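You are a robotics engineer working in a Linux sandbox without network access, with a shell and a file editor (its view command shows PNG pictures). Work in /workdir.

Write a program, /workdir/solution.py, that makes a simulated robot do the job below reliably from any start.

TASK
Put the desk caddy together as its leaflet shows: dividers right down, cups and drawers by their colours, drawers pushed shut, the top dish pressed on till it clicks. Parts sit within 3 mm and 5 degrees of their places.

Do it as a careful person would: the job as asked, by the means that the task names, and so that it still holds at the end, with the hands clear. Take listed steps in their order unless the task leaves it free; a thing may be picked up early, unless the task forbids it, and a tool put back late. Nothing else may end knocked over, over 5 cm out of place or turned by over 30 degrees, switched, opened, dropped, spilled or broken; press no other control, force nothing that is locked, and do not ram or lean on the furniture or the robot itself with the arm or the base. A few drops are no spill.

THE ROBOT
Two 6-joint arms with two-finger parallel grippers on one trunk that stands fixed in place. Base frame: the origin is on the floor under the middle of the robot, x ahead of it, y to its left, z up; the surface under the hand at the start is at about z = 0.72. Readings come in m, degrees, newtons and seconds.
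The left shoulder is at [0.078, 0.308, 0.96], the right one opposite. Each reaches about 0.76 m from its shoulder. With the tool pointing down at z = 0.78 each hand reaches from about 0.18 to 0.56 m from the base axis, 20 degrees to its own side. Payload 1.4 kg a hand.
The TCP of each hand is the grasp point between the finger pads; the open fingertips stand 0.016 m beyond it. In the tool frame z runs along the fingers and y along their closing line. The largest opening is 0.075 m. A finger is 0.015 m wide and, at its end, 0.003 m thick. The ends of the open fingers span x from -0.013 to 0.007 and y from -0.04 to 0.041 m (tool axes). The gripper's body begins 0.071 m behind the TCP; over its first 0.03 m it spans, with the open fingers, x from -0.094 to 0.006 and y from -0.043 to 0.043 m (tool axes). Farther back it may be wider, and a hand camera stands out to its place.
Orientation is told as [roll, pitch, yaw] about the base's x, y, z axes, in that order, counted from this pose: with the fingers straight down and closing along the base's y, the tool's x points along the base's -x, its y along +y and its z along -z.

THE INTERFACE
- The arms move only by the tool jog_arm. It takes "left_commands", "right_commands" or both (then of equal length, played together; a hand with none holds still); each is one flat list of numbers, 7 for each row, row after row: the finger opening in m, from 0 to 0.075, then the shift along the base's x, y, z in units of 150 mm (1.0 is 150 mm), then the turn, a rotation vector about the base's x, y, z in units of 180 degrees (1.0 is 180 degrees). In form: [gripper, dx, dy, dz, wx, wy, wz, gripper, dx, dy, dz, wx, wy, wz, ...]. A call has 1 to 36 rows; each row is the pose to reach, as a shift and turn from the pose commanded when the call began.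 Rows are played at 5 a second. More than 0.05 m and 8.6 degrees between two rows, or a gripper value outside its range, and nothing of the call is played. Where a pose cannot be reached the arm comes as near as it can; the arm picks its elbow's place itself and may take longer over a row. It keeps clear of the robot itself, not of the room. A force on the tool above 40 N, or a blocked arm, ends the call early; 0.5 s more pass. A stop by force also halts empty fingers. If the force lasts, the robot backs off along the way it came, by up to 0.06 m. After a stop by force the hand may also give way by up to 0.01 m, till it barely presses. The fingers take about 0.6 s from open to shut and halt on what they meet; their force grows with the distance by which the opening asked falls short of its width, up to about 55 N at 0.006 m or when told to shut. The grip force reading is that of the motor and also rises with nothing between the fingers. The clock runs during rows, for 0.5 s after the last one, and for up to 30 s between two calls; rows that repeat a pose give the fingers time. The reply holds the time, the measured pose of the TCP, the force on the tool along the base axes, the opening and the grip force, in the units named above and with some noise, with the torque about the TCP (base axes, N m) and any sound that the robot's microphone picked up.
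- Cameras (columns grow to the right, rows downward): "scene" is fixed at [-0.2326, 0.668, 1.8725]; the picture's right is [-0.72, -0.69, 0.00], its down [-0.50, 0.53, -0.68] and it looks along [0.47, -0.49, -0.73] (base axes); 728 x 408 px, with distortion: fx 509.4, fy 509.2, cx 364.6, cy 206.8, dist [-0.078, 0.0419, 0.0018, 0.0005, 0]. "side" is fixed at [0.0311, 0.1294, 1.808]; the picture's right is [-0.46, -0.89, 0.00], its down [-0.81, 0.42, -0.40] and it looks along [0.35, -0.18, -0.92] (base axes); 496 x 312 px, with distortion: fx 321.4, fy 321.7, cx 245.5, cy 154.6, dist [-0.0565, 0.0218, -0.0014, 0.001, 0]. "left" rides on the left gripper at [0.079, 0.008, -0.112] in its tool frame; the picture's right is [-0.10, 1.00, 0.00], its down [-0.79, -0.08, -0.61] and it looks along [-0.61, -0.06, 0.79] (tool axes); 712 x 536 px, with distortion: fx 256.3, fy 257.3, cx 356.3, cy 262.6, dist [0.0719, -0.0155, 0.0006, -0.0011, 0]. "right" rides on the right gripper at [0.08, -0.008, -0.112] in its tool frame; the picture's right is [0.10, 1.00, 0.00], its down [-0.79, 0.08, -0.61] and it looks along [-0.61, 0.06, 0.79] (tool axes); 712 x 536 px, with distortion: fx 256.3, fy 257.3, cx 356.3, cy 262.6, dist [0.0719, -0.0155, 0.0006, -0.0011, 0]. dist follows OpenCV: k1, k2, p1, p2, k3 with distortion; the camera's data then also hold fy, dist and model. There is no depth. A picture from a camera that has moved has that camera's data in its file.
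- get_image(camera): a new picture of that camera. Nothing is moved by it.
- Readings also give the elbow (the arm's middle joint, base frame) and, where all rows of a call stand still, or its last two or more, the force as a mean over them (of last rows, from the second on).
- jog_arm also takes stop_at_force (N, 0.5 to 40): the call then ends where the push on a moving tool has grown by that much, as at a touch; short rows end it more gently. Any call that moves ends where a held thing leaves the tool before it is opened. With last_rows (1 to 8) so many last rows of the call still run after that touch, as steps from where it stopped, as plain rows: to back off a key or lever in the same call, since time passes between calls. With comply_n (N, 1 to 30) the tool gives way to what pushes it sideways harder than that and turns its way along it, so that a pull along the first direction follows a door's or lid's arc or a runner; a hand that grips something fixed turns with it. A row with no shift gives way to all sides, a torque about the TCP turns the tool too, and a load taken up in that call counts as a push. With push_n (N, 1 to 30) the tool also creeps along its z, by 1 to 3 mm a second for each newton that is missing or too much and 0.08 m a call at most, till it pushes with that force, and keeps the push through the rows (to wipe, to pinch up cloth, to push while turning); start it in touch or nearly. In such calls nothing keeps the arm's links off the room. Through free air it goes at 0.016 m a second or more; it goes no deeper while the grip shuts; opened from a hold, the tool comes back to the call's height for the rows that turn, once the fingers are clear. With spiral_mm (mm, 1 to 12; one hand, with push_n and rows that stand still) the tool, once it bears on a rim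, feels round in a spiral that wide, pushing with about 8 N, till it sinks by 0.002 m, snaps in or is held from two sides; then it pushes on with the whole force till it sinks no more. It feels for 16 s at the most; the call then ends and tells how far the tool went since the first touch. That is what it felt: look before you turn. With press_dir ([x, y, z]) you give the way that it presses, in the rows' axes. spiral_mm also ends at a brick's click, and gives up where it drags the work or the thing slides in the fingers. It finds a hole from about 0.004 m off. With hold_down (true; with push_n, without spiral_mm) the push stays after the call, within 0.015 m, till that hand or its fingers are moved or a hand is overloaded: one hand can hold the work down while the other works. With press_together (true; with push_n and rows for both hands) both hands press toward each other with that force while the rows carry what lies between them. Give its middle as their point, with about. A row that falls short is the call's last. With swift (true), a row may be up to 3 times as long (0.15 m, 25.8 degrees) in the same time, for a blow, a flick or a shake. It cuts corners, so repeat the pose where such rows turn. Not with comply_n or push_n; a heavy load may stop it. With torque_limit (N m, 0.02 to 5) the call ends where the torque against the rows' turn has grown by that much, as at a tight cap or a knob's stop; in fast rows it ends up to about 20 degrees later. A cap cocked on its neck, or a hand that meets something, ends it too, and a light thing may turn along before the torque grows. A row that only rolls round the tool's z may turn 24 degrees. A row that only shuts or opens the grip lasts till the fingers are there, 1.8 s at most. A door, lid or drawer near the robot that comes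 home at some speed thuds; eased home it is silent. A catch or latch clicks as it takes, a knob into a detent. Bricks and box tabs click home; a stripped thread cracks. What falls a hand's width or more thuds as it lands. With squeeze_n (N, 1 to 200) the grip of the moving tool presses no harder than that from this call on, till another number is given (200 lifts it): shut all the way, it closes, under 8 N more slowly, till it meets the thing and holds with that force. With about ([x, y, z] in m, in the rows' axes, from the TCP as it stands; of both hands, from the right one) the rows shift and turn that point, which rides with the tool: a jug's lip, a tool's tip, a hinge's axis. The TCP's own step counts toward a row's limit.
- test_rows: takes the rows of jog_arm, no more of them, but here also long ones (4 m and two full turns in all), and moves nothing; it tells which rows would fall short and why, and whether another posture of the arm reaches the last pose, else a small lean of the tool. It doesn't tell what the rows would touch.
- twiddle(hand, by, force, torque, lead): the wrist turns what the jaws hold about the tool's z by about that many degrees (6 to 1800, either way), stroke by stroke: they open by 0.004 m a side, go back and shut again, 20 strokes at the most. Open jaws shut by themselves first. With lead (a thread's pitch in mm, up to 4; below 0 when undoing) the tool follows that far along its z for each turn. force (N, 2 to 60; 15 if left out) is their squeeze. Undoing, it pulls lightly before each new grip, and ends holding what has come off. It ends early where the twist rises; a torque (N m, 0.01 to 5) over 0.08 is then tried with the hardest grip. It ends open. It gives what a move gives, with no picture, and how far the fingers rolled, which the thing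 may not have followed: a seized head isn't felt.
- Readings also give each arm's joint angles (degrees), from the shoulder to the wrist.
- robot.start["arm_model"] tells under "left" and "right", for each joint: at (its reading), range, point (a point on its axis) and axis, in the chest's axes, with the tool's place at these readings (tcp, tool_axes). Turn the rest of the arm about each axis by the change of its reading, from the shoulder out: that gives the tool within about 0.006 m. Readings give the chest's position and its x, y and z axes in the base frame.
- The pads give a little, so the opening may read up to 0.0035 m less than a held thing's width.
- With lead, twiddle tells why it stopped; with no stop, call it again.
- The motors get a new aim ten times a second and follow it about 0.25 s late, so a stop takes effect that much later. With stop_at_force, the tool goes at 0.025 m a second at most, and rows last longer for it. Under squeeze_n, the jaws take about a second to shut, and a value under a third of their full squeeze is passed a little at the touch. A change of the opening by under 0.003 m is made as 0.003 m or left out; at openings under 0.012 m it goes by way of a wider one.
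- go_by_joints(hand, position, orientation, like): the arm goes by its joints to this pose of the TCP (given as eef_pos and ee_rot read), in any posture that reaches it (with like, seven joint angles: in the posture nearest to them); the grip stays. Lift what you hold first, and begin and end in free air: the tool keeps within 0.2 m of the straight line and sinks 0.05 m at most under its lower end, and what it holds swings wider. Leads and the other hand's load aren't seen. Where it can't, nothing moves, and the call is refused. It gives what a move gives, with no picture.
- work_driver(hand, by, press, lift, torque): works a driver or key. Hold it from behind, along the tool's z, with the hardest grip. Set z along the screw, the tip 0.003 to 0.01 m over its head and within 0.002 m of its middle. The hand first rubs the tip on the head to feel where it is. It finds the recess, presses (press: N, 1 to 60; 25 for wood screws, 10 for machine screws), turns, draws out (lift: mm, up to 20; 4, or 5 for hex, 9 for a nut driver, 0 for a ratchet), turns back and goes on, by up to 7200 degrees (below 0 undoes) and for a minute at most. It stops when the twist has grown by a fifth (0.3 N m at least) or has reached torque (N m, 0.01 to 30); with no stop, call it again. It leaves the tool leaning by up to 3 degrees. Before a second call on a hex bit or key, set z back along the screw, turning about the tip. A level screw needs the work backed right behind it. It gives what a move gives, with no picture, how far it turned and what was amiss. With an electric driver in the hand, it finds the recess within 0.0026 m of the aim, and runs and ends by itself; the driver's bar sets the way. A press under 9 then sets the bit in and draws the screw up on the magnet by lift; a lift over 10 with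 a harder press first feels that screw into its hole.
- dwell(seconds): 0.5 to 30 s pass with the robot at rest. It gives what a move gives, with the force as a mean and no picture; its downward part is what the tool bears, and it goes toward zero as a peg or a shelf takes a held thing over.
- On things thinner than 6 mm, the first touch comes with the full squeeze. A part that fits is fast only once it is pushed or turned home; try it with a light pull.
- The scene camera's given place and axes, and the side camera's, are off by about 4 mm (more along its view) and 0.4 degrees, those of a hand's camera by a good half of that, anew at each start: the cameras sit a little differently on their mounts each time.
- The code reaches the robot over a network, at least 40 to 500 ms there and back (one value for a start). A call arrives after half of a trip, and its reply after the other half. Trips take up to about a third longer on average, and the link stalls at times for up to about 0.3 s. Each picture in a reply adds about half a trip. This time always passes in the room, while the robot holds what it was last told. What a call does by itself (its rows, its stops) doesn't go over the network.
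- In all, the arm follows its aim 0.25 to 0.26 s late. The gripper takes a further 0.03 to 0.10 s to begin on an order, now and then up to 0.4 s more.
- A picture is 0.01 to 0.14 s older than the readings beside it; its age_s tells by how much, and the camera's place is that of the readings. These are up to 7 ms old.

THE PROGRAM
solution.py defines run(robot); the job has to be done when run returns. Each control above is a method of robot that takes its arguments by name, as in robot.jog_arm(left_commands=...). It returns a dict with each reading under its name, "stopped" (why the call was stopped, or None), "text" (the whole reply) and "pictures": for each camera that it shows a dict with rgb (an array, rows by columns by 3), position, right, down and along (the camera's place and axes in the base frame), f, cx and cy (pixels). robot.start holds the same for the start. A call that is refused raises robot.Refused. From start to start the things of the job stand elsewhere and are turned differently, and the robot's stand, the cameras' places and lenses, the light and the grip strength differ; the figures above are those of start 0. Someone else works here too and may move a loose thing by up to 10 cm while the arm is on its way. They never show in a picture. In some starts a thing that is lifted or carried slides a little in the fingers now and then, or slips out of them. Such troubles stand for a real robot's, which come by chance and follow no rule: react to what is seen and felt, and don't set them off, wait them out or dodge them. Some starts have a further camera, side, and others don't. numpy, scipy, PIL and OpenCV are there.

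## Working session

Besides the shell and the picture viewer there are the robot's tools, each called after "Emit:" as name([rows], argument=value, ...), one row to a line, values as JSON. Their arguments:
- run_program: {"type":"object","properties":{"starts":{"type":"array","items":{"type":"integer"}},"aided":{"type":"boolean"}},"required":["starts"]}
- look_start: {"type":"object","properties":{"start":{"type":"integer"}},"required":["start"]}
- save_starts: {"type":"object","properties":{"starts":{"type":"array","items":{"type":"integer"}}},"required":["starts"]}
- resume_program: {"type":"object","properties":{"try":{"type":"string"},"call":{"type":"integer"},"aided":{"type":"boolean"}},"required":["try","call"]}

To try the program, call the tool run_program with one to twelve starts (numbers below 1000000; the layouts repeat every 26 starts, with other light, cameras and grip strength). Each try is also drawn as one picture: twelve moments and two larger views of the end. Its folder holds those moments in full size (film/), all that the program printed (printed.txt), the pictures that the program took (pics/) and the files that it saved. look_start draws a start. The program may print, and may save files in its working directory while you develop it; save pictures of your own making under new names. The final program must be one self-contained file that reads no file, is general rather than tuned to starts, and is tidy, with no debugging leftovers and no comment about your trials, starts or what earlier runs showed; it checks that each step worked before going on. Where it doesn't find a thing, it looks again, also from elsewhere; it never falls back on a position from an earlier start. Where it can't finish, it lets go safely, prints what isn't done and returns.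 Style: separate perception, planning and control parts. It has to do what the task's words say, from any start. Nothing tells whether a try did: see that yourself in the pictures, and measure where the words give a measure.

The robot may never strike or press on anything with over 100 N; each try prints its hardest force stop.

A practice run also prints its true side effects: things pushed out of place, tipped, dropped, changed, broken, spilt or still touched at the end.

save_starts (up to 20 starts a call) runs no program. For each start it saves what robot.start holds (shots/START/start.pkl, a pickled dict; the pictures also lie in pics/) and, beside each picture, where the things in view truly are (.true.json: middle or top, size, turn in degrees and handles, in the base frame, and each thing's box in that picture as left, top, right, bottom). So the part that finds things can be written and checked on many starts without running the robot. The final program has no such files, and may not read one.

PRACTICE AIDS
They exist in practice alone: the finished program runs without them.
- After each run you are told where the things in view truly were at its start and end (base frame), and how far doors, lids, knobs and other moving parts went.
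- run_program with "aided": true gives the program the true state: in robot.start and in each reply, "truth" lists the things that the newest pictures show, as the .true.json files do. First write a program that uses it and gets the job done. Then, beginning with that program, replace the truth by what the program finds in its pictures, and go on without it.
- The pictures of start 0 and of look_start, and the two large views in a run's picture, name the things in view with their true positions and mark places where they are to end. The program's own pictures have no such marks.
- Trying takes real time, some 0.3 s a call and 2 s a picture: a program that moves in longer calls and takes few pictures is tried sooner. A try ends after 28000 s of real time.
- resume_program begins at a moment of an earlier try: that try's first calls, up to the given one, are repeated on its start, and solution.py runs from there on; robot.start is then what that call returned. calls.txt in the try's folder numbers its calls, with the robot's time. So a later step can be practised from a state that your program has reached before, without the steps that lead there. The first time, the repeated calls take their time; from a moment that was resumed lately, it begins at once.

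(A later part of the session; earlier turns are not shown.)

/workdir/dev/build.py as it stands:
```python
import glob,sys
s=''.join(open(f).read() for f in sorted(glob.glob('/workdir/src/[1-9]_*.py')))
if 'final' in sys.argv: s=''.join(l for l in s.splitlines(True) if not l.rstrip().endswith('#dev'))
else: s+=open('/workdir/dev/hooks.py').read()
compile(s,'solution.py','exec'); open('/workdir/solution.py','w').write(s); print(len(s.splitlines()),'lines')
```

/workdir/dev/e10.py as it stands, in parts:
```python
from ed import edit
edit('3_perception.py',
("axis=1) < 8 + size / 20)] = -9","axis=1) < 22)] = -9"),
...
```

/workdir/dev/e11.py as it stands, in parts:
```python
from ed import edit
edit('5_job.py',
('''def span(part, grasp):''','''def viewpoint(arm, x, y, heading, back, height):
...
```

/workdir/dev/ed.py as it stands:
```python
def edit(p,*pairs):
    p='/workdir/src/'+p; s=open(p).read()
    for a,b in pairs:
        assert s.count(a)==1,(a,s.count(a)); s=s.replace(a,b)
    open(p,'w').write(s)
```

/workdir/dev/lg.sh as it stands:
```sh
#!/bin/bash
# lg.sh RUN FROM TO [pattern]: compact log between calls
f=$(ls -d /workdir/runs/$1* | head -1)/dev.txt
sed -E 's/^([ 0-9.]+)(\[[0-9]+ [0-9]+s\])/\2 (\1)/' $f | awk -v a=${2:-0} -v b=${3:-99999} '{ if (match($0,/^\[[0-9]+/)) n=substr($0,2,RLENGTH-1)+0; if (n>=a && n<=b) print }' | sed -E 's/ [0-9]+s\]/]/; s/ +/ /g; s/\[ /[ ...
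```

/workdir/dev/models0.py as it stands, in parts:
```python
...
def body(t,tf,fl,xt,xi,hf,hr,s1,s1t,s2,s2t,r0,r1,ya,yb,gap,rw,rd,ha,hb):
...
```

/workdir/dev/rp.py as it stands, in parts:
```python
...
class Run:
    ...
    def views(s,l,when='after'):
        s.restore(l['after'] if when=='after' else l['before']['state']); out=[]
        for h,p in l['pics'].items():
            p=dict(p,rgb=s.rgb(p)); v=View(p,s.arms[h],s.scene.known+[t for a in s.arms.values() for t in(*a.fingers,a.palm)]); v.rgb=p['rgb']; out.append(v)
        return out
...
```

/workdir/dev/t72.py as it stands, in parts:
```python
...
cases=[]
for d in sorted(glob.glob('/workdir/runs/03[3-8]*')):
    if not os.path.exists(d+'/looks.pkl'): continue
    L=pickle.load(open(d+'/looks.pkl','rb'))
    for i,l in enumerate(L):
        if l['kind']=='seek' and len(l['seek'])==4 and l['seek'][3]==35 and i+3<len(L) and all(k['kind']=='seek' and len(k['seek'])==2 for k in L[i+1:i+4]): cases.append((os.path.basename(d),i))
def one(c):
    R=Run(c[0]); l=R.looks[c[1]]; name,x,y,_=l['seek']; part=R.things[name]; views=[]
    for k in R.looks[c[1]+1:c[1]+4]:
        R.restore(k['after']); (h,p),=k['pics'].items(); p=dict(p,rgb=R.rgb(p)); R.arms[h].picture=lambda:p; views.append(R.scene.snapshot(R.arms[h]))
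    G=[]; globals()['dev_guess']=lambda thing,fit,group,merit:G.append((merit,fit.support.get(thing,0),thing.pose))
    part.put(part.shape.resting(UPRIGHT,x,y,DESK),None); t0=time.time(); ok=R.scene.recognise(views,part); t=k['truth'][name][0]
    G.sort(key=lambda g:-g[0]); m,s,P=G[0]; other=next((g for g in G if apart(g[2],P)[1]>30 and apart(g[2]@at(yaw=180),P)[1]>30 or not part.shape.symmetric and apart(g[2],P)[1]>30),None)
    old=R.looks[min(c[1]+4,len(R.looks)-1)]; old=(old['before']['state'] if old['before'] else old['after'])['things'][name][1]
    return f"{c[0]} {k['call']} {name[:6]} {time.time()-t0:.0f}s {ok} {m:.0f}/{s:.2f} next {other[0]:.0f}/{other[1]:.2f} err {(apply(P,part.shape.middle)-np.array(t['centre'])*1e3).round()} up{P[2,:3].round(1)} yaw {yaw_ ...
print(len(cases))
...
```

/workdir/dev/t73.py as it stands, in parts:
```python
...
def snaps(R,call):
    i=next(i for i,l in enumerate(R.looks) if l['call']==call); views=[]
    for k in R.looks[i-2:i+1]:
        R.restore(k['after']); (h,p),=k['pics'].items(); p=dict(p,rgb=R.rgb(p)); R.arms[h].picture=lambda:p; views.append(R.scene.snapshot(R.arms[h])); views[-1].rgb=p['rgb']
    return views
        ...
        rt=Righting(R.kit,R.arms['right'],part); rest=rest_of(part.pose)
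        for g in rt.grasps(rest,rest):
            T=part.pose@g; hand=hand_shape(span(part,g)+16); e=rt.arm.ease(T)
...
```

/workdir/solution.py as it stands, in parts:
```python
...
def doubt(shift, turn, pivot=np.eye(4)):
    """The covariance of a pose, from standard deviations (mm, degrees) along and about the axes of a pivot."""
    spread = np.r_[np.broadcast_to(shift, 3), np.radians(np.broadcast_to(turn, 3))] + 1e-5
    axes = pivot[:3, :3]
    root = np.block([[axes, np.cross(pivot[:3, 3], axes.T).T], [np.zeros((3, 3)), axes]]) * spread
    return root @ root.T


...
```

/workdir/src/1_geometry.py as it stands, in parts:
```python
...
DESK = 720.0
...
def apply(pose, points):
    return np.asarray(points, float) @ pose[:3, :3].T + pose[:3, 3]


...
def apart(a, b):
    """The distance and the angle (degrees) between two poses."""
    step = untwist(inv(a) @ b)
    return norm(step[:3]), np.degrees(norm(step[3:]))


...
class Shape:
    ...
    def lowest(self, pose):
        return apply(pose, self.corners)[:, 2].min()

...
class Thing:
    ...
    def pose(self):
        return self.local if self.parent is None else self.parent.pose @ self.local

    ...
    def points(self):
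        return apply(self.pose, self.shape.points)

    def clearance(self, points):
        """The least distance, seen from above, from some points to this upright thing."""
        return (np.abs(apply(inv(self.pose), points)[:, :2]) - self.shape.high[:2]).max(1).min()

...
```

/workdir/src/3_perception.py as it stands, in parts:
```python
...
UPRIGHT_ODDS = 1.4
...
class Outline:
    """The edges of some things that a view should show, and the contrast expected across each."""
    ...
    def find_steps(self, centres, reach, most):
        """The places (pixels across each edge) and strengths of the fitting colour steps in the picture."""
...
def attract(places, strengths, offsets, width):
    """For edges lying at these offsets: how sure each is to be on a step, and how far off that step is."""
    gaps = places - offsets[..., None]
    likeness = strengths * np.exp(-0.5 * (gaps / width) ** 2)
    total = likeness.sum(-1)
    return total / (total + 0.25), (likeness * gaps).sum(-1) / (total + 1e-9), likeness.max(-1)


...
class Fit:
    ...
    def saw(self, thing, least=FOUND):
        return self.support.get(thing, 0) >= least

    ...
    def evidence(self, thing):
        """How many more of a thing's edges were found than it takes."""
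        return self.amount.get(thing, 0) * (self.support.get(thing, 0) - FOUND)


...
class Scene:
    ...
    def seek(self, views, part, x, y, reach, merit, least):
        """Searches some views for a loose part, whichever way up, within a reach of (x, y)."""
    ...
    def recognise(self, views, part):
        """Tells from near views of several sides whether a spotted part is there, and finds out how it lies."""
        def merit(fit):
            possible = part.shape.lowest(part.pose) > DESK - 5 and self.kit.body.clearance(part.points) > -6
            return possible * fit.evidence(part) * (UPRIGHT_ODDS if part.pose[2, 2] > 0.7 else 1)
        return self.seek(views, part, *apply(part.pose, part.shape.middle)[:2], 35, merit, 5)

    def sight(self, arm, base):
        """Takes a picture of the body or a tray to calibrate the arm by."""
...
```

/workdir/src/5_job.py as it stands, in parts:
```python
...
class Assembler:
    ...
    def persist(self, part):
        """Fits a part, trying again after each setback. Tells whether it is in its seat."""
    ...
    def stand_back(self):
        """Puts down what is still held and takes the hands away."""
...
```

Emit:
resume_program(try="038_start95", call=270, aided=true)

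```text
start 95: the program ran to its end; ended at 960 s after 157 calls; force stops 0; side effects: none; picture: runs/040_start95/film.png
truly, at the start (base frame, m): caddy body middle [0.547, -0.031, 0.77], turned -88.0 degrees; low long divider middle [0.531, -0.283, 0.751], turned -81.0 degrees; tall long divider middle [0.581, -0.275, 0.759], turned -81.0 degrees; sloped cross divider middle [0.435, -0.263, 0.762], turned -81.0 degrees; sloped cross divider middle [0.446, -0.333, 0.762], turned -81.0 degrees; blue pen cup middle [0.325, -0.271, 0.773], turned -81.0 degrees; pink clip cup middle [0.339, -0.36, 0.761], turned -81.0 degrees; red caddy drawer middle [0.471, 0.268, 0.737], turned -88.0 degrees; yellow caddy drawer middle [0.474, 0.182, 0.737], turned -88.0 degrees; green caddy drawer middle [0.626, 0.275, 0.737], turned -88.0 degrees; caddy top dish middle [0.632, 0.189, 0.735], turned -88.0 degrees; caddy dividers tray middle [0.452, -0.296, 0.729], turned -81.0 degrees; packet of large gloves middle [0.611, 0.442, 0.723], its own corners [[0.498, 0.349, 0.721], [0.613, 0.355, 0.72], [0.613, 0.53, 0.72], [0.499, 0.534, 0.726]], 75% lying open; caddy drawers tray middle [0.548, 0.228, 0.725], turned -88.0 degrees; loose stack of plastic gloves middle [0.584, -0.548, 0.723], its own corners [[0.527, -0.481, 0.722], [0.524, -0.614, 0.723], [0.664, -0.604, 0.723], [0.644, -0.473, 0.722]], 100% lying open
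truly, at the end (base frame, m): caddy body middle [0.518, -0.011, 0.77], turned -90.0 degrees; low long divider middle [0.499, -0.04, 0.751], turned -90.0 degrees; tall long divider middle [0.537, -0.04, 0.759], turned -90.0 degrees; sloped cross divider middle [0.518, -0.01, 0.762], turned -90.0 degrees; sloped cross divider middle [0.518, -0.07, 0.762], turned -89.0 degrees; blue pen cup middle [0.555, -0.041, 0.773], turned -90.0 degrees; pink clip cup middle [0.478, -0.04, 0.761], turned -90.0 degrees; red caddy drawer middle [0.471, 0.268, 0.737], turned -88.0 degrees; yellow caddy drawer middle [0.474, 0.182, 0.737], turned -88.0 degrees; green caddy drawer middle [0.626, 0.275, 0.737], turned -88.0 degrees; caddy top dish middle [0.632, 0.189, 0.735], turned -88.0 degrees; caddy dividers tray middle [0.45, -0.296, 0.729], turned -81.0 degrees; caddy drawers tray middle [0.548, 0.228, 0.725], turned -88.0 degrees; packet of large gloves middle [0.611, 0.442, 0.723], its own corners [[0.498, 0.349, 0.721], [0.613, 0.355, 0.72], [0.613, 0.53, 0.72], [0.499, 0.534, 0.726]], 75% lying open; loose stack of plastic gloves middle [0.584, -0.548, 0.723], its own corners [[0.527, -0.481, 0.722], [0.524, -0.614, 0.723], [0.664, -0.604, 0.723], [0.644, -0.473, 0.722]], 100% lying open; desk caddy leaflet middle [0.76, -0.258, 0.853], turned -94.0 degrees
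truly, parts that move: upper organiser drawer slides from 0 (shut) to 145 (open) mm: 0 at the start, 0 to 0 on the way, 0 at the end; lower organiser drawer slides from 0 (shut) to 145 (open) mm: 0 at the start, 0 to 0 on the way, 0 at the end
True
```

```bash
cd /workdir/dev; W=230 ./lg.sh 040_start95 270 430 'seek|righting|SETB|SEATED|grasp|body \[5'; cat > /tmp/x.py <<'EOF'
def experiment(job,things):
    print(job.persist(things['top dish'])); job.stand_back()
EOF
python3 mkres.py 038_start77 527 /tmp/x.py
```

```text
[281] seek pink cup True [0.41, 0.37, 0.37, 0.36] mid [494.3 -166.3 740.6] up [0 -1 0.2] z [-0.1 -1 0.2] yaw 173 TRUE [0.478, -0.181, 0.745] -100.0 84
[287] seek pink cup True [16.58, 8.35, 7.43, -0.0] mid [476.4 -177.5 745.8] up [0.1 -1 0.1] z [1 -0.1 0.1] yaw -97 TRUE [0.478, -0.181, 0.745] -100.0 84
[307] seek pink cup True [0.4, 0.4, 0.39, 0.39] mid [476.9 -176.8 747.1] up [-0.2 -1 -0.1] z [-1 0.1 -0.1] yaw 81 TRUE [0.478, -0.181, 0.745] -100.0 84
[313] seek pink cup True [7.29, 6.92, 6.35, 4.15] mid [476.6 -177.7 744.6] up [0 -1 0.1] z [1 -0.1 0.1] yaw -97 TRUE [0.478, -0.181, 0.745] -100.0 84
[313] righting 1.8 pick [501 -180 752] tilt 4 camlow False ease 21 put [392 -118 742] tilt 10 camlow False ease 38 [423.5 -172 737 -90 0 30]
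[313] grasp pink cup lean 0 tilt 80.0 ease 21.2
[333] seek pink cup True [0.38, 0.34, 0.33, 0.33] mid [404.9 -162 744] up [0 -1 0] z [0.2 -1 0] yaw -170 TRUE [0.406, -0.147, 0.736] 29.0 89
[339] seek pink cup False [4.66, -0.0, -30.25, -35.68] mid [404.9 -162 744] up [0 -1 0] z [0.2 -1 0] yaw -170 TRUE [0.406, -0.147, 0.736] 29.0 89
[342] seek pink cup False [0.31, 0.3, 0.3, 0.3] mid [404.9 -162 744] up [0 -1 0] z [0.2 -1 0] yaw -170 TRUE [0.406, -0.147, 0.736] 29.0 89
[345] seek pink cup True [0.39, 0.36, 0.32, 0.32] mid [405.3 -141.7 737.6] up [0 -1 0] z [-0.5 0.9 0] yaw 31 TRUE [0.406, -0.147, 0.736] 29.0 89
[351] seek pink cup False [4.92, -0.0, -33.55, -33.95] mid [405.3 -141.7 737.6] up [0 -1 0] z [-0.5 0.9 0] yaw 31 TRUE [0.406, -0.147, 0.736] 29.0 89
[354] seek pink cup True [0.36, 0.35, 0.35, 0.34] mid [404.7 -147 739.2] up [0 -1 -0.1] z [0.5 -0.9 -0.1] yaw -150 TRUE [0.406, -0.147, 0.736] 29.0 89
[360] seek pink cup True [5.71, 5.28, -9.35, -9.63] mid [404.8 -143.1 736.6] up [0 -1 0] z [-0.5 0.9 0] yaw 30 TRUE [0.406, -0.147, 0.736] 29.0 89
[360] righting 0.0 pick [392 -121 742] tilt 34 camlow False ease 46 put [405 -145 782] tilt 55 camlow True ease 33 [405 -140 720 0 0 0]
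[360] grasp pink cup lean 0 tilt 55.0 ease 46.0
[380] seek pink cup True [0.39, 0.35, 0.35, 0.33] mid [405.6 -141.3 756.1] up [0 0 1] z [0 0 1] yaw -2 TRUE [0.407, -0.145, 0.757] -2.0 0
[386] seek pink cup True [25.57, 24.76, 0.51, 0.47] mid [405 -140.8 756.1] up [0 0 1] z [0 0 1] yaw -2 TRUE [0.407, -0.145, 0.757] -2.0 0
[387] grasp pink cup lean 0 tilt 14.0 ease 52.1
[425] SEATED? pink cup 1.1 0.2 true [0.5 -1.3 0] yaw 0
1834 lines
```

Emit:
resume_program(try="038_start77", call=527, aided=true)

```text
start 77: the program ran to its end; ended at 1047 s after 79 calls; force stops 0; side effects: none; picture: runs/041_start77/film.png
truly, at the start (base frame, m): caddy body middle [0.493, -0.036, 0.77], turned -104.0 degrees; low long divider middle [0.571, -0.332, 0.751], turned -96.0 degrees; tall long divider middle [0.621, -0.337, 0.759], turned -96.0 degrees; sloped cross divider middle [0.484, -0.287, 0.762], turned -96.0 degrees; sloped cross divider middle [0.476, -0.356, 0.762], turned -96.0 degrees; blue pen cup middle [0.376, -0.264, 0.773], turned -96.0 degrees; pink clip cup middle [0.366, -0.354, 0.761], turned -96.0 degrees; red caddy drawer middle [0.375, 0.269, 0.737], turned -93.0 degrees; yellow caddy drawer middle [0.371, 0.183, 0.737], turned -93.0 degrees; green caddy drawer middle [0.53, 0.261, 0.737], turned -93.0 degrees; caddy top dish middle [0.528, 0.175, 0.735], turned -93.0 degrees; caddy drawers tray middle [0.449, 0.222, 0.725], turned -93.0 degrees; caddy dividers tray middle [0.492, -0.323, 0.729], turned -96.0 degrees; packet of large gloves middle [0.611, 0.442, 0.723], its own corners [[0.498, 0.349, 0.721], [0.613, 0.355, 0.72], [0.613, 0.53, 0.72], [0.499, 0.534, 0.726]], 75% lying open; loose stack of plastic gloves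 middle [0.584, -0.548, 0.723], its own corners [[0.527, -0.481, 0.722], [0.524, -0.614, 0.723], [0.664, -0.604, 0.723], [0.644, -0.473, 0.722]], 100% lying open
truly, at the end (base frame, m): caddy body middle [0.516, -0.04, 0.77], turned -89.0 degrees; low long divider middle [0.498, -0.069, 0.751], turned -89.0 degrees; tall long divider middle [0.536, -0.069, 0.759], turned -89.0 degrees; sloped cross divider middle [0.516, -0.04, 0.762], turned -89.0 degrees; sloped cross divider middle [0.517, -0.098, 0.762], turned -89.0 degrees; blue pen cup middle [0.556, -0.067, 0.773], turned -89.0 degrees; pink clip cup middle [0.477, -0.069, 0.761], turned -88.0 degrees; red caddy drawer middle [0.508, 0.049, 0.737], turned -89.0 degrees; yellow caddy drawer middle [0.508, 0.049, 0.767], turned -89.0 degrees; green caddy drawer middle [0.508, 0.049, 0.797], turned -89.0 degrees; caddy top dish middle [0.515, 0.05, 0.825], turned -89.0 degrees; caddy dividers tray middle [0.491, -0.323, 0.729], turned -96.0 degrees; caddy drawers tray middle [0.449, 0.222, 0.725], turned -93.0 degrees; packet of large gloves middle [0.611, 0.442, 0.723], its own corners [[0.498, 0.349, 0.721], [0.613, 0.355, 0.72], [0.613, 0.53, 0.72], [0.499, 0.534, 0.726]], 75% lying open; loose stack of plastic gloves middle [0.584, -0.548, 0.723], its own corners [[0.527, -0.481, 0.722], [0.524, -0.614, 0.723], [0.664, -0.604, 0.723], [0.644, -0.473, 0.722]], 100% lying open
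truly, parts that move: upper organiser drawer slides from 0 (shut) to 145 (open) mm: 0 at the start, 0 to 0 on the way, 0 at the end; lower organiser drawer slides from 0 (shut) to 145 (open) mm: 0 at the start, 0 to 0 on the way, 0 at the end
Setback: the top dish is not where it was.
True
```

```bash
cd /workdir/dev; sed -i 's/        for g in rt.grasps(rest,rest):/        for g in []:/' t73.py; OMP_NUM_THREADS=1 python3 t73.py 040_start95 'pink cup' 339 386
```

```text
5 0.47/241 [ 405. -143.  736.] up[-0.   -1.    0.02] z[-0.5  0.9]
-0 0.29/178 [ 402. -160.  738.] up[1.   0.05 0.09] z[-0.9 -0.4]
-14 0.38/203 [ 405. -142.  735.] up[ 0.04 -1.   -0.07] z[ 0.5 -0.9]
-35 0.25/176 [ 395. -154.  756.] up[-0.97 -0.22 -0.12] z[ 0.5 -0.9]
-36 0.24/172 [ 395. -154.  754.] up[ 0.97  0.22 -0.12] z[ 0.5 -0.9]
-44 0.18/167 [ 400. -159.  741.] up[ 0. -1.  0.] z[1. 0.]
26 0.52/273 [ 405. -141.  756.] up[-0.  0.  1.] z[ 0. -0.]
25 0.51/275 [ 405. -141.  756.] up[ 0. -0.  1.] z[ 0. -0.]
1 0.46/177 [ 405. -140.  758.] up[-0.05  0.05 -1.  ] z[0.  0.1]
0 0.45/176 [ 405. -141.  759.] up[ 0.05 -0.05 -1.  ] z[0.  0.1]
-0 0.24/164 [ 405. -156.  735.] up[-0.1  -0.99 -0.08] z[ 0.2 -1. ]
-4 0.43/187 [ 407. -141.  757.] up[-0.    0.06 -1.  ] z[0.  0.1]
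```

View /workdir/view/a.png

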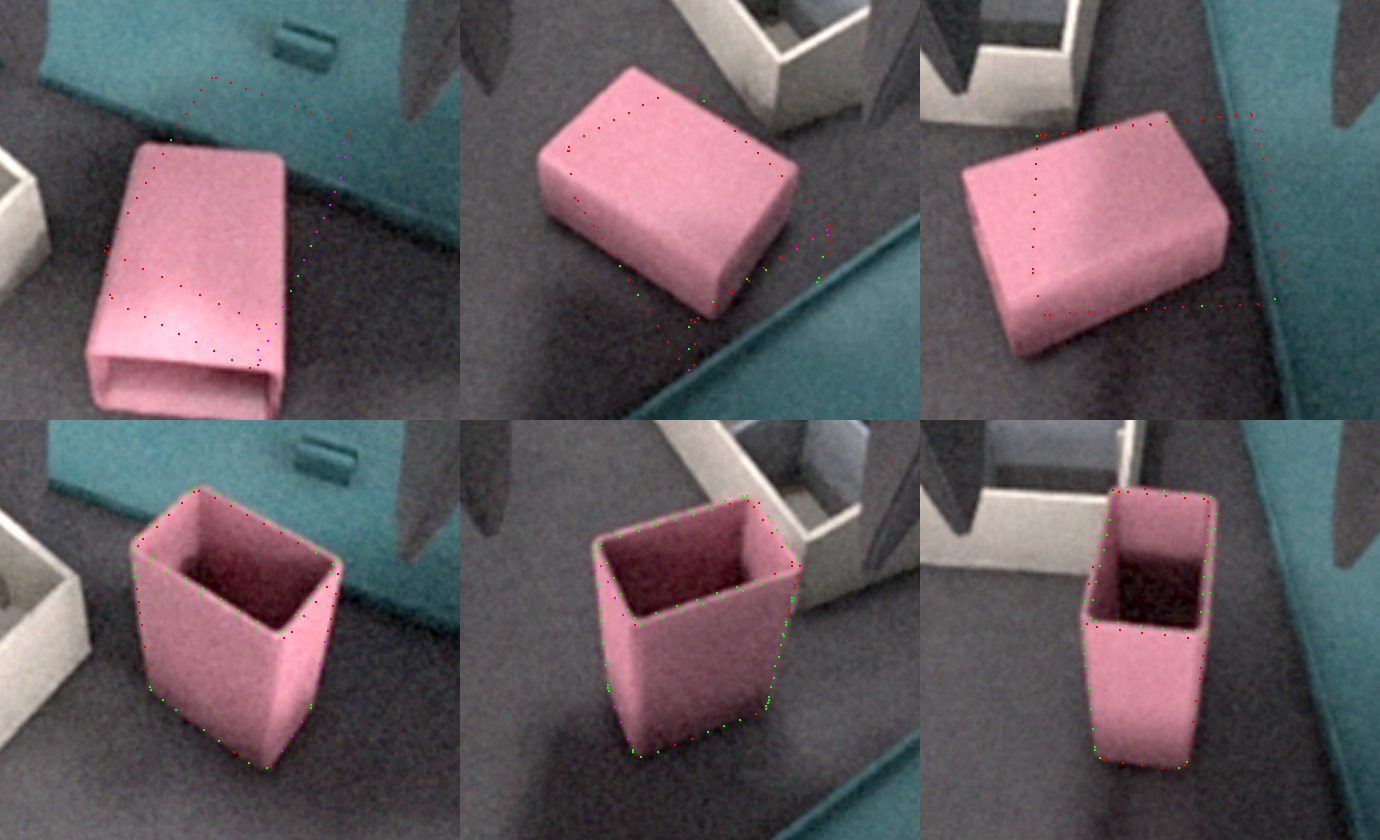

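```bash
cd /workdir/dev; cat > t74.py <<'EOF'
exec(open('/workdir/dev/t73.py').read().split("if __name__")[0])
R=Run('040_start95'); part=R.things['pink cup']; views=snaps(R,386); R.scene.recognise(views,part)
v=views[2]; o=Outline(v,[part],4); pl,st=o.find_steps(np.zeros(len(o)),3,3); _,gap,lk=attract(pl,st,np.zeros(len(o)),1.)
for i in range(0,len(o),3):
    prof=[v.image[int(round(p[1])),int(round(p[0]))].round() for p in o.pixels[i]+np.array([-3,3])[:,None]*o.across[i]]
    print(apply(inv(part.pose),o.points[i]).round(),'w %.2f lk %.2f'%(o.worth[i],lk[i]),'c',o.contrast[i],'pl',pl[i,0].round(1),'st',st[i,0].round(2),*prof)
EOF
OMP_NUM_THREADS=1 python3 t74.py
```

```text
[-23. -15.   1.] w 0.63 lk 0.55 c [-0.18  0.28  0.18] pl -0.4 st 0.6 [44. 25. 29.] [13. 10. 12.]
[-25.  12.   0.] w 0.62 lk 0.06 c [-0.18  0.27  0.18] pl -1.9 st 0.42 [42. 26. 30.] [19. 17. 18.]
[-25.  -7.   0.] w 0.62 lk 0.07 c [-0.18  0.27  0.18] pl -1.8 st 0.35 [45. 27. 30.] [17. 14. 14.]
[-25. -13.   1.] w 0.62 lk 0.64 c [-0.18  0.27  0.18] pl -0.5 st 0.73 [17.  9. 11.] [15. 12. 13.]
[-23. -16.  15.] w 0.63 lk 0.13 c [-0.18  0.28  0.18] pl 0.0 st 0.13 [75. 44. 51.] [10.  8.  9.]
[-24. -16.  45.] w 0.63 lk 0.08 c [-0.18  0.28  0.18] pl 0.0 st 0.08 [116.  66.  78.] [15. 13. 14.]
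[-24. -17.  63.] w 0.63 lk 0.15 c [-0.18  0.28  0.18] pl 0.1 st 0.15 [112.  63.  75.] [20. 15. 19.]
[-24. -17.  74.] w 0.79 lk 0.45 c [-0.59 -0.13 -0.23] pl 0.2 st 0.45 [98. 59. 68.] [26. 22. 25.]
[ -5. -17.  74.] w 0.79 lk 0.71 c [-0.59 -0.13 -0.23] pl 0.4 st 0.77 [51. 29. 33.] [33. 30. 32.]
[ 13. -17.  74.] w 0.79 lk 0.69 c [-0.59 -0.13 -0.23] pl -2.1 st 0.76 [83. 44. 53.] [31. 29. 31.]
[ 12. -15.  74.] w 0.81 lk 0.43 c [-0.39 -0.39 -0.39] pl -0.0 st 0.43 [53. 37. 42.] [86. 49. 58.]
[ -6. -15.  74.] w 0.35 lk 0.73 c [0. 0. 0.] pl 0.8 st 1.0 [49. 36. 38.] [15.  3.  6.]
[ 26. -15.  74.] w 0.79 lk 0.80 c [-0.59 -0.13 -0.23] pl 0.1 st 0.8 [101.  57.  66.] [31. 28. 30.]
[27. -6. 74.] w 0.79 lk 0.53 c [-0.59 -0.13 -0.23] pl 0.5 st 0.6 [109.  64.  72.] [26. 23. 25.]
[27. 12. 74.] w 1.00 lk 0.43 c [0.43 0.85 0.62] pl -1.7 st 0.69 [103.  59.  68.] [88. 81. 79.]
[25. -1. 74.] w 0.65 lk 0.07 c [-0.24 -0.24 -0.24] pl 2.9 st 0.54 [33. 23. 25.] [105.  59.  69.]
[25. 16. 74.] w 0.69 lk 0.33 c [-0.47  0.09  0.04] pl -2.1 st 0.77 [82. 45. 52.] [23. 18. 19.]
[18. 17. 74.] w 0.85 lk 0.86 c [0.19 0.61 0.38] pl -0.4 st 0.93 [68. 36. 42.] [112. 103.  97.]
[-1. 17. 74.] w 0.85 lk 0.35 c [0.19 0.61 0.38] pl -1.4 st 0.93 [54. 24. 31.] [93. 83. 79.]
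[-19.  17.  74.] w 0.79 lk 0.57 c [-0.59 -0.13 -0.23] pl 0.8 st 0.81 [42. 20. 25.] [38. 34. 34.]
[-23.  16.  27.] w 0.63 lk 0.59 c [ 0.18 -0.28 -0.18] pl 0.1 st 0.59 [31. 27. 30.] [103.  57.  68.]
[-24.  16.  51.] w 0.63 lk 0.66 c [ 0.18 -0.28 -0.18] pl -0.1 st 0.66 [34. 31. 34.] [120.  69.  80.]
[-24.  17.  69.] w 0.63 lk 0.60 c [ 0.18 -0.28 -0.18] pl -0.0 st 0.6 [39. 34. 36.] [127.  75.  85.]
[-6. 15. 74.] w 0.35 lk 0.65 c [0. 0. 0.] pl -0.9 st 1.0 [90. 71. 72.] [41. 18. 22.]
[12. 15. 74.] w 0.35 lk 0.50 c [0. 0. 0.] pl -1.2 st 1.0 [98. 81. 80.] [62. 31. 38.]
[-24.  14.  74.] w 0.35 lk 0.97 c [0. 0. 0.] pl 0.2 st 1.0 [106.  66.  75.] [33. 13. 18.]
[-27.  -0.  74.] w 0.66 lk 0.03 c [-0.25 -0.25 -0.25] pl 1.0 st 0.05 [50. 26. 32.] [129.  73.  86.]
[-25. -11.  74.] w 0.81 lk 0.81 c [-0.39 -0.39 -0.39] pl 0.4 st 0.87 [129.  76.  87.] [11.  3.  4.]
[-25.   7.  74.] w 0.35 lk 0.95 c [0. 0. 0.] pl 0.3 st 1.0 [132.  79.  91.] [19.  7.  9.]
```

```bash
cd /workdir/dev; cat > /tmp/e.py <<'EOF'
from ed import edit
edit('3_perception.py',
("""            possible = part.shape.lowest(part.pose) > DESK - 5 and self.kit.body.clearance(part.points) > -6
            return possible * fit.evidence(part) * (UPRIGHT_ODDS if part.pose[2, 2] > 0.7 else 1)
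        return self.seek(views, part, *apply(part.pose, part.shape.middle)[:2], 35, merit, 5)
""","""            possible = part.shape.lowest(part.pose) > DESK - 5 and self.kit.body.clearance(part.points) > -6
            odds = UPRIGHT_ODDS if part.pose[2, 2] > 0.7 else 1
            return odds * fit.evidence(part) if possible and fit.saw(part, 0.38) else -np.inf
        return self.seek(views, part, *apply(part.pose, part.shape.middle)[:2], 35, merit, -30)
"""))
EOF
PYTHONPATH=. python3 /tmp/e.py
python3 - <<'EOF'
s=open('t72.py').read()
s=s.replace("'/workdir/runs/03[3-8]*'","'/workdir/runs/0[34]*'").replace("    L=pickle","    if int(os.path.basename(d)[:3])<33: continue\n    L=pickle")
s=s.replace("def one(c):","""    # new style
def one(c):""")
s=s.replace("cases.append((os.path.basename(d),i))\n","cases.append((os.path.basename(d),i))\n        if l['kind']=='snap' and i+3<len(L) and [k['call']-l['call'] for k in L[i+1:i+4]]==[2,4,6] and L[i+3]['kind']=='snap': cases.append((os.path.basename(d),i))\n")
s=s.replace("name,x,y,_=l['seek'];","name,x,y,_=l['seek'] if 'seek' in l else (n:='top dish' if '041' in c[0] else 'pink cup',*apply(R.looks[c[1]+1]['after']['things'][n][1],R.things[n].shape.middle)[:2],0);")
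s=s.replace(",None)\n    old=",",(0,0))\n    old=").replace(' old {apart(old,P)[1]:.0f}','')
open('t72.py','w').write(s)
EOF
OMP_NUM_THREADS=1 timeout 575 python3 t72.py | cut -c1-125
```

```text
63
034_start77 278 pink c 18s True 77/0.81 next 42/0.62 err [-19. -22.  -0.] up[-1.  0.  0.] yaw 137 true -106 tilt 89
034_start77 306 pink c 21s True 106/0.69 next 36/0.60 err [-22. -21.   0.] up[0. 0. 1.] yaw -62 true 122 tilt 0
034_start77 337 pink c 17s True 51/0.66 next 32/0.60 err [-16. -18.   0.] up[ 0.1 -1.   0.1] yaw 27 true -150 tilt 82
034_start77 366 pink c 21s True 94/0.68 next 23/0.55 err [-18. -21.  -0.] up[-0.  0.  1.] yaw -179 true -176 tilt 0
035_start77 278 pink c 20s True 81/0.81 next 42/0.61 err [-19. -21.  -0.] up[-1.  0.  0.] yaw 134 true -106 tilt 89
035_start77 306 pink c 24s True 108/0.69 next 47/0.65 err [-21. -22.   0.] up[0. 0. 1.] yaw -151 true -148 tilt 0
035_start77 342 pink c 20s True 15/0.54 next -7/0.42 err [-13. -23.  -1.] up[ 0.2 -1.   0. ] yaw -105 true 78 tilt 88
035_start77 353 pink c 25s True 18/0.55 next -12/0.40 err [-13. -23.  -1.] up[ 0.2 -1.   0. ] yaw -105 true 78 tilt 88
035_start77 367 pink c 19s True 16/0.54 next 3/0.46 err [-13. -23.  -1.] up[ 0.2 -1.   0. ] yaw -105 true 78 tilt 88
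035_start77 385 pink c 22s True 18/0.55 next -3/0.44 err [-13. -23.  -0.] up[ 0.2 -1.   0. ] yaw -105 true 78 tilt 88
035_start77 396 pink c 21s True -1/0.44 next -6/0.42 err [-14. -22.  -1.] up[ 0.2 -1.   0. ] yaw -105 true 78 tilt 88
035_start77 428 pink c 23s True 8/0.49 next -inf/0.13 err [-14. -23.   0.] up[-0. -1.  0.] yaw -99 true 84 tilt 89
036_start76 238 blue c 21s True 60/0.67 next 41/0.64 err [8. 3. 1.] up[-0. -1.  0.] yaw 58 true -123 tilt 89
036_start76 258 blue c 30s True 55/0.67 next 34/0.62 err [7. 4. 1.] up[-0. -1.  0.] yaw 58 true -123 tilt 89
036_start76 293 pink c 21s True 92/0.83 next 46/0.64 err [9. 7. 0.] up[-1.  0.  0.] yaw 57 true -151 tilt 89
036_start76 328 pink c 20s True 88/0.83 next 40/0.62 err [9. 7. 0.] up[ 1. -0.  0.] yaw -121 true -150 tilt 89
036_start76 356 pink c 22s True 99/0.69 next 33/0.59 err [ 9.  6. -0.] up[0. 0. 1.] yaw -120 true -122 tilt 0
036_start76 421 pink c 20s False -inf/0.12 next -inf/0.16 err [ 487. -228.  735.] up[0. 0. 1.] yaw -170 true 139 tilt 89
036_start76 458 red dr 20s True 184/0.71 next 112/0.76 err [-10.   7.   0.] up[-0.1  0.   1. ] yaw -60 true -62 tilt 4
036_start76 493 red dr 21s True 156/0.69 next 94/0.72 err [-10.   6.   1.] up[-0.2  0.   1. ] yaw -47 true -48 tilt 10
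036_start76 527 top di 20s True 159/0.77 next 83/0.73 err [-7. 13. -1.] up[ 0. -0.  1.] yaw -51 true -53 tilt 0
036_start76 560 top di 19s True 158/0.77 next 86/0.74 err [-8. 12. -1.] up[ 0. -0.  1.] yaw -52 true -54 tilt 0
036_start76 591 yellow 21s True 142/0.66 next 107/0.76 err [-6.  5.  0.] up[-0. -0.  1.] yaw -48 true -50 tilt 0
036_start76 619 yellow 23s True 108/0.62 next 83/0.71 err [-3.  4.  1.] up[-0.   0.2  1. ] yaw -1 true -2 tilt 9
036_start76 648 yellow 20s True 92/0.70 next 81/0.68 err [-5.  4.  1.] up[ 0. -1. -0.] yaw 0 true -1 tilt 90
036_start76 675 yellow 19s True 156/0.68 next 115/0.78 err [-6.  5.  0.] up[ 0. -0.  1.] yaw -60 true -61 tilt 0
036_start76 703 yellow 20s True 109/0.62 next 78/0.67 err [-3.  0.  1.] up[-0.1  0.1  1. ] yaw -38 true -39 tilt 9
036_start76 735 yellow 18s True 109/0.62 next 79/0.68 err [-3.  0.  1.] up[-0.2  0.1  1. ] yaw -64 true -66 tilt 10
037_start76 298 yellow 20s True 130/0.64 next 94/0.72 err [-5.  3.  1.] up[0.1 0.  1. ] yaw -122 true -124 tilt 5
037_start76 330 yellow 20s True 139/0.64 next 100/0.71 err [-6.  3.  1.] up[-0. -0.  1.] yaw -103 true -105 tilt 0
037_start76 364 pink c 17s True 65/0.78 next 39/0.60 err [10.  6. -0.] up[-1.  -0.3  0. ] yaw -91 true -93 tilt 89
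037_start76 391 pink c 14s True 75/0.87 next 46/0.69 err [ 9.  7. -1.] up[1. 0. 0.] yaw 52 true -61 tilt 89
037_start76 422 pink c 16s True 81/0.67 next 24/0.60 err [ 9.  6. -1.] up[-0. -0.  1.] yaw -1 true -3 tilt 0
037_start76 455 pink c 16s True 23/0.60 next 13/0.51 err [11.  7.  0.] up[-0.2 -1.   0.1] yaw -76 true 102 tilt 86
037_start76 482 pink c 15s True 76/0.79 next 43/0.72 err [9. 6. 0.] up[ 0. -1.  0.] yaw 151 true -31 tilt 89
037_start76 511 pink c 20s True 77/0.66 next 30/0.61 err [ 9.  6. -0.] up[-0. -0.  1.] yaw 1 true 179 tilt 0
037_start76 545 red dr 18s True 201/0.75 next 125/0.80 err [-9.  8.  0.] up[-0. -0.  1.] yaw -96 true -98 tilt 0
037_start76 576 green  22s True 116/0.68 next 71/0.60 err [-10.  13.  -3.] up[ 0. -0.  1.] yaw -76 true -78 tilt 0
038_start87 357 yellow 18s True 128/0.68 next 86/0.75 err [ 4.  3. -2.] up[-0. -0.  1.] yaw -91 true -91 tilt 0
038_start91 453 yellow 21s True 100/0.63 next 74/0.71 err [-18.  -0.  -1.] up[-0.  0.  1.] yaw -87 true -88 tilt 0
038_start91 481 yellow 22s True 91/0.68 next 84/0.69 err [-18.  -0.  -1.] up[-0. -1. -0.] yaw 150 true 149 tilt 90
038_start91 508 yellow 18s True 139/0.66 next 114/0.77 err [-19.  -0.  -0.] up[-0. -0.  1.] yaw -120 true -121 tilt 0
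038_start91 604 green  20s True 142/0.74 next 94/0.63 err [-19.   3.  -1.] up[-0.  0.  1.] yaw -88 true -89 tilt 0
038_start95 282 pink c 16s True 24/0.58 next -7/0.42 err [-1.  4.  0.] up[ 0.2 -1.   0.1] yaw -98 true -100 tilt 84
038_start95 313 pink c 17s True 20/0.56 next 5/0.47 err [-1.  4.  0.] up[ 0.2 -1.   0.1] yaw -98 true -99 tilt 84
038_start95 344 pink c 18s True 22/0.57 next -0/0.45 err [-1.  4.  0.] up[ 0.2 -1.   0.1] yaw -98 true -99 tilt 84
038_start95 376 pink c 18s True 3/0.47 next -inf/0.13 err [-0.  4. -0.] up[ 0.2 -1.   0.1] yaw -80 true -82 tilt 88
038_start95 394 pink c 18s True 4/0.47 next -1/0.44 err [-0.  4. -0.] up[ 0.2 -1.   0.1] yaw -80 true -82 tilt 88
039_start95 287 pink c 16s True 24/0.59 next 2/0.46 err [-1.  4.  0.] up[ 0.2 -1.   0.1] yaw -98 true -100 tilt 84
039_start95 309 pink c 18s True 14/0.51 next 5/0.47 err [-1.  3.  1.] up[ 0.1 -1.   0.1] yaw -96 true -100 tilt 84
039_start95 325 pink c 18s True 11/0.50 next -10/0.42 err [-1.  3.  1.] up[ 0.1 -1.   0.1] yaw -96 true -100 tilt 84
039_start95 354 pink c 16s True 8/0.50 next 1/0.45 err [-1.  5.  0.] up[ 0.2 -1.   0.1] yaw -96 true -100 tilt 84
039_start95 384 pink c 18s True 16/0.54 next -9/0.42 err [-1.  5. -1.] up[ 0.2 -1.   0.1] yaw -97 true -99 tilt 84
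039_start95 400 pink c 18s True 26/0.58 next -10/0.41 err [-1.  4. -1.] up[ 0.3 -1.   0.1] yaw -98 true -99 tilt 84
039_start95 429 pink c 15s True 19/0.57 next -6/0.42 err [-0.  4. -2.] up[ 0.2 -1.   0.1] yaw -98 true -99 tilt 84
```

```bash
cd /workdir/dev; cat > lint.py <<'EOF'
import ast,re,collections
s=open('/workdir/solution.py').read(); t=ast.parse(s)
for i,l in enumerate(s.splitlines(),1):
    if len(l)>120 or 'dev' in l.replace('deviations','') or l!=l.rstrip(): print(i,len(l),l[:130])
words=collections.Counter(re.findall(r'[A-Za-z_]\w*',re.sub(r'""".*?"""','',s,flags=re.S)))
for n in ast.walk(t):
    names=[n.name] if isinstance(n,(ast.FunctionDef,ast.ClassDef)) else [n.id] if isinstance(n,ast.Name) and isinstance(n.ctx,ast.Store) else [n.attr] if isinstance(n,ast.Attribute) and isinstance(n.ctx,ast.Store) else [(n.asname or n.name)] if isinstance(n,ast.alias) else []
    for k in names:
        if words[k]<2: print('unused',k)
for f in ast.walk(t):
    if isinstance(f,ast.FunctionDef):
        loads={n.id for n in ast.walk(f) if isinstance(n,ast.Name) and isinstance(n.ctx,ast.Load)}
        for k in {n.id for n in ast.walk(f) if isinstance(n,ast.Name) and isinstance(n.ctx,ast.Store)}|{a.arg for a in f.args.args}:
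            if k not in loads and k not in('_','self'): print('unused local',f.name,k)
print(len(s.splitlines()),'lines')
EOF
python3 build.py final; python3 lint.py
```

```text
1751 lines
1212 121         self.obstacles = np.vstack([t.points[::5] for t in (kit.body, *kit.trays.values(), *kit.parts) if t is not part])
unused run
unused __len__
1751 lines
```

```bash
cd /workdir/dev; cat > /tmp/e.py <<'EOF'
from ed import edit
edit('5_job.py',
("""        self.obstacles = np.vstack([t.points[::5] for t in (kit.body, *kit.trays.values(), *kit.parts) if t is not part])
""","""        things = kit.body, *kit.trays.values(), *kit.parts
        self.obstacles = np.vstack([thing.points[::5] for thing in things if thing is not part])
"""))
EOF
PYTHONPATH=. python3 /tmp/e.py; python3 build.py; rm -rf ../src_bak042; cp -r ../src ../src_bak042
```

```text
1836 lines
```

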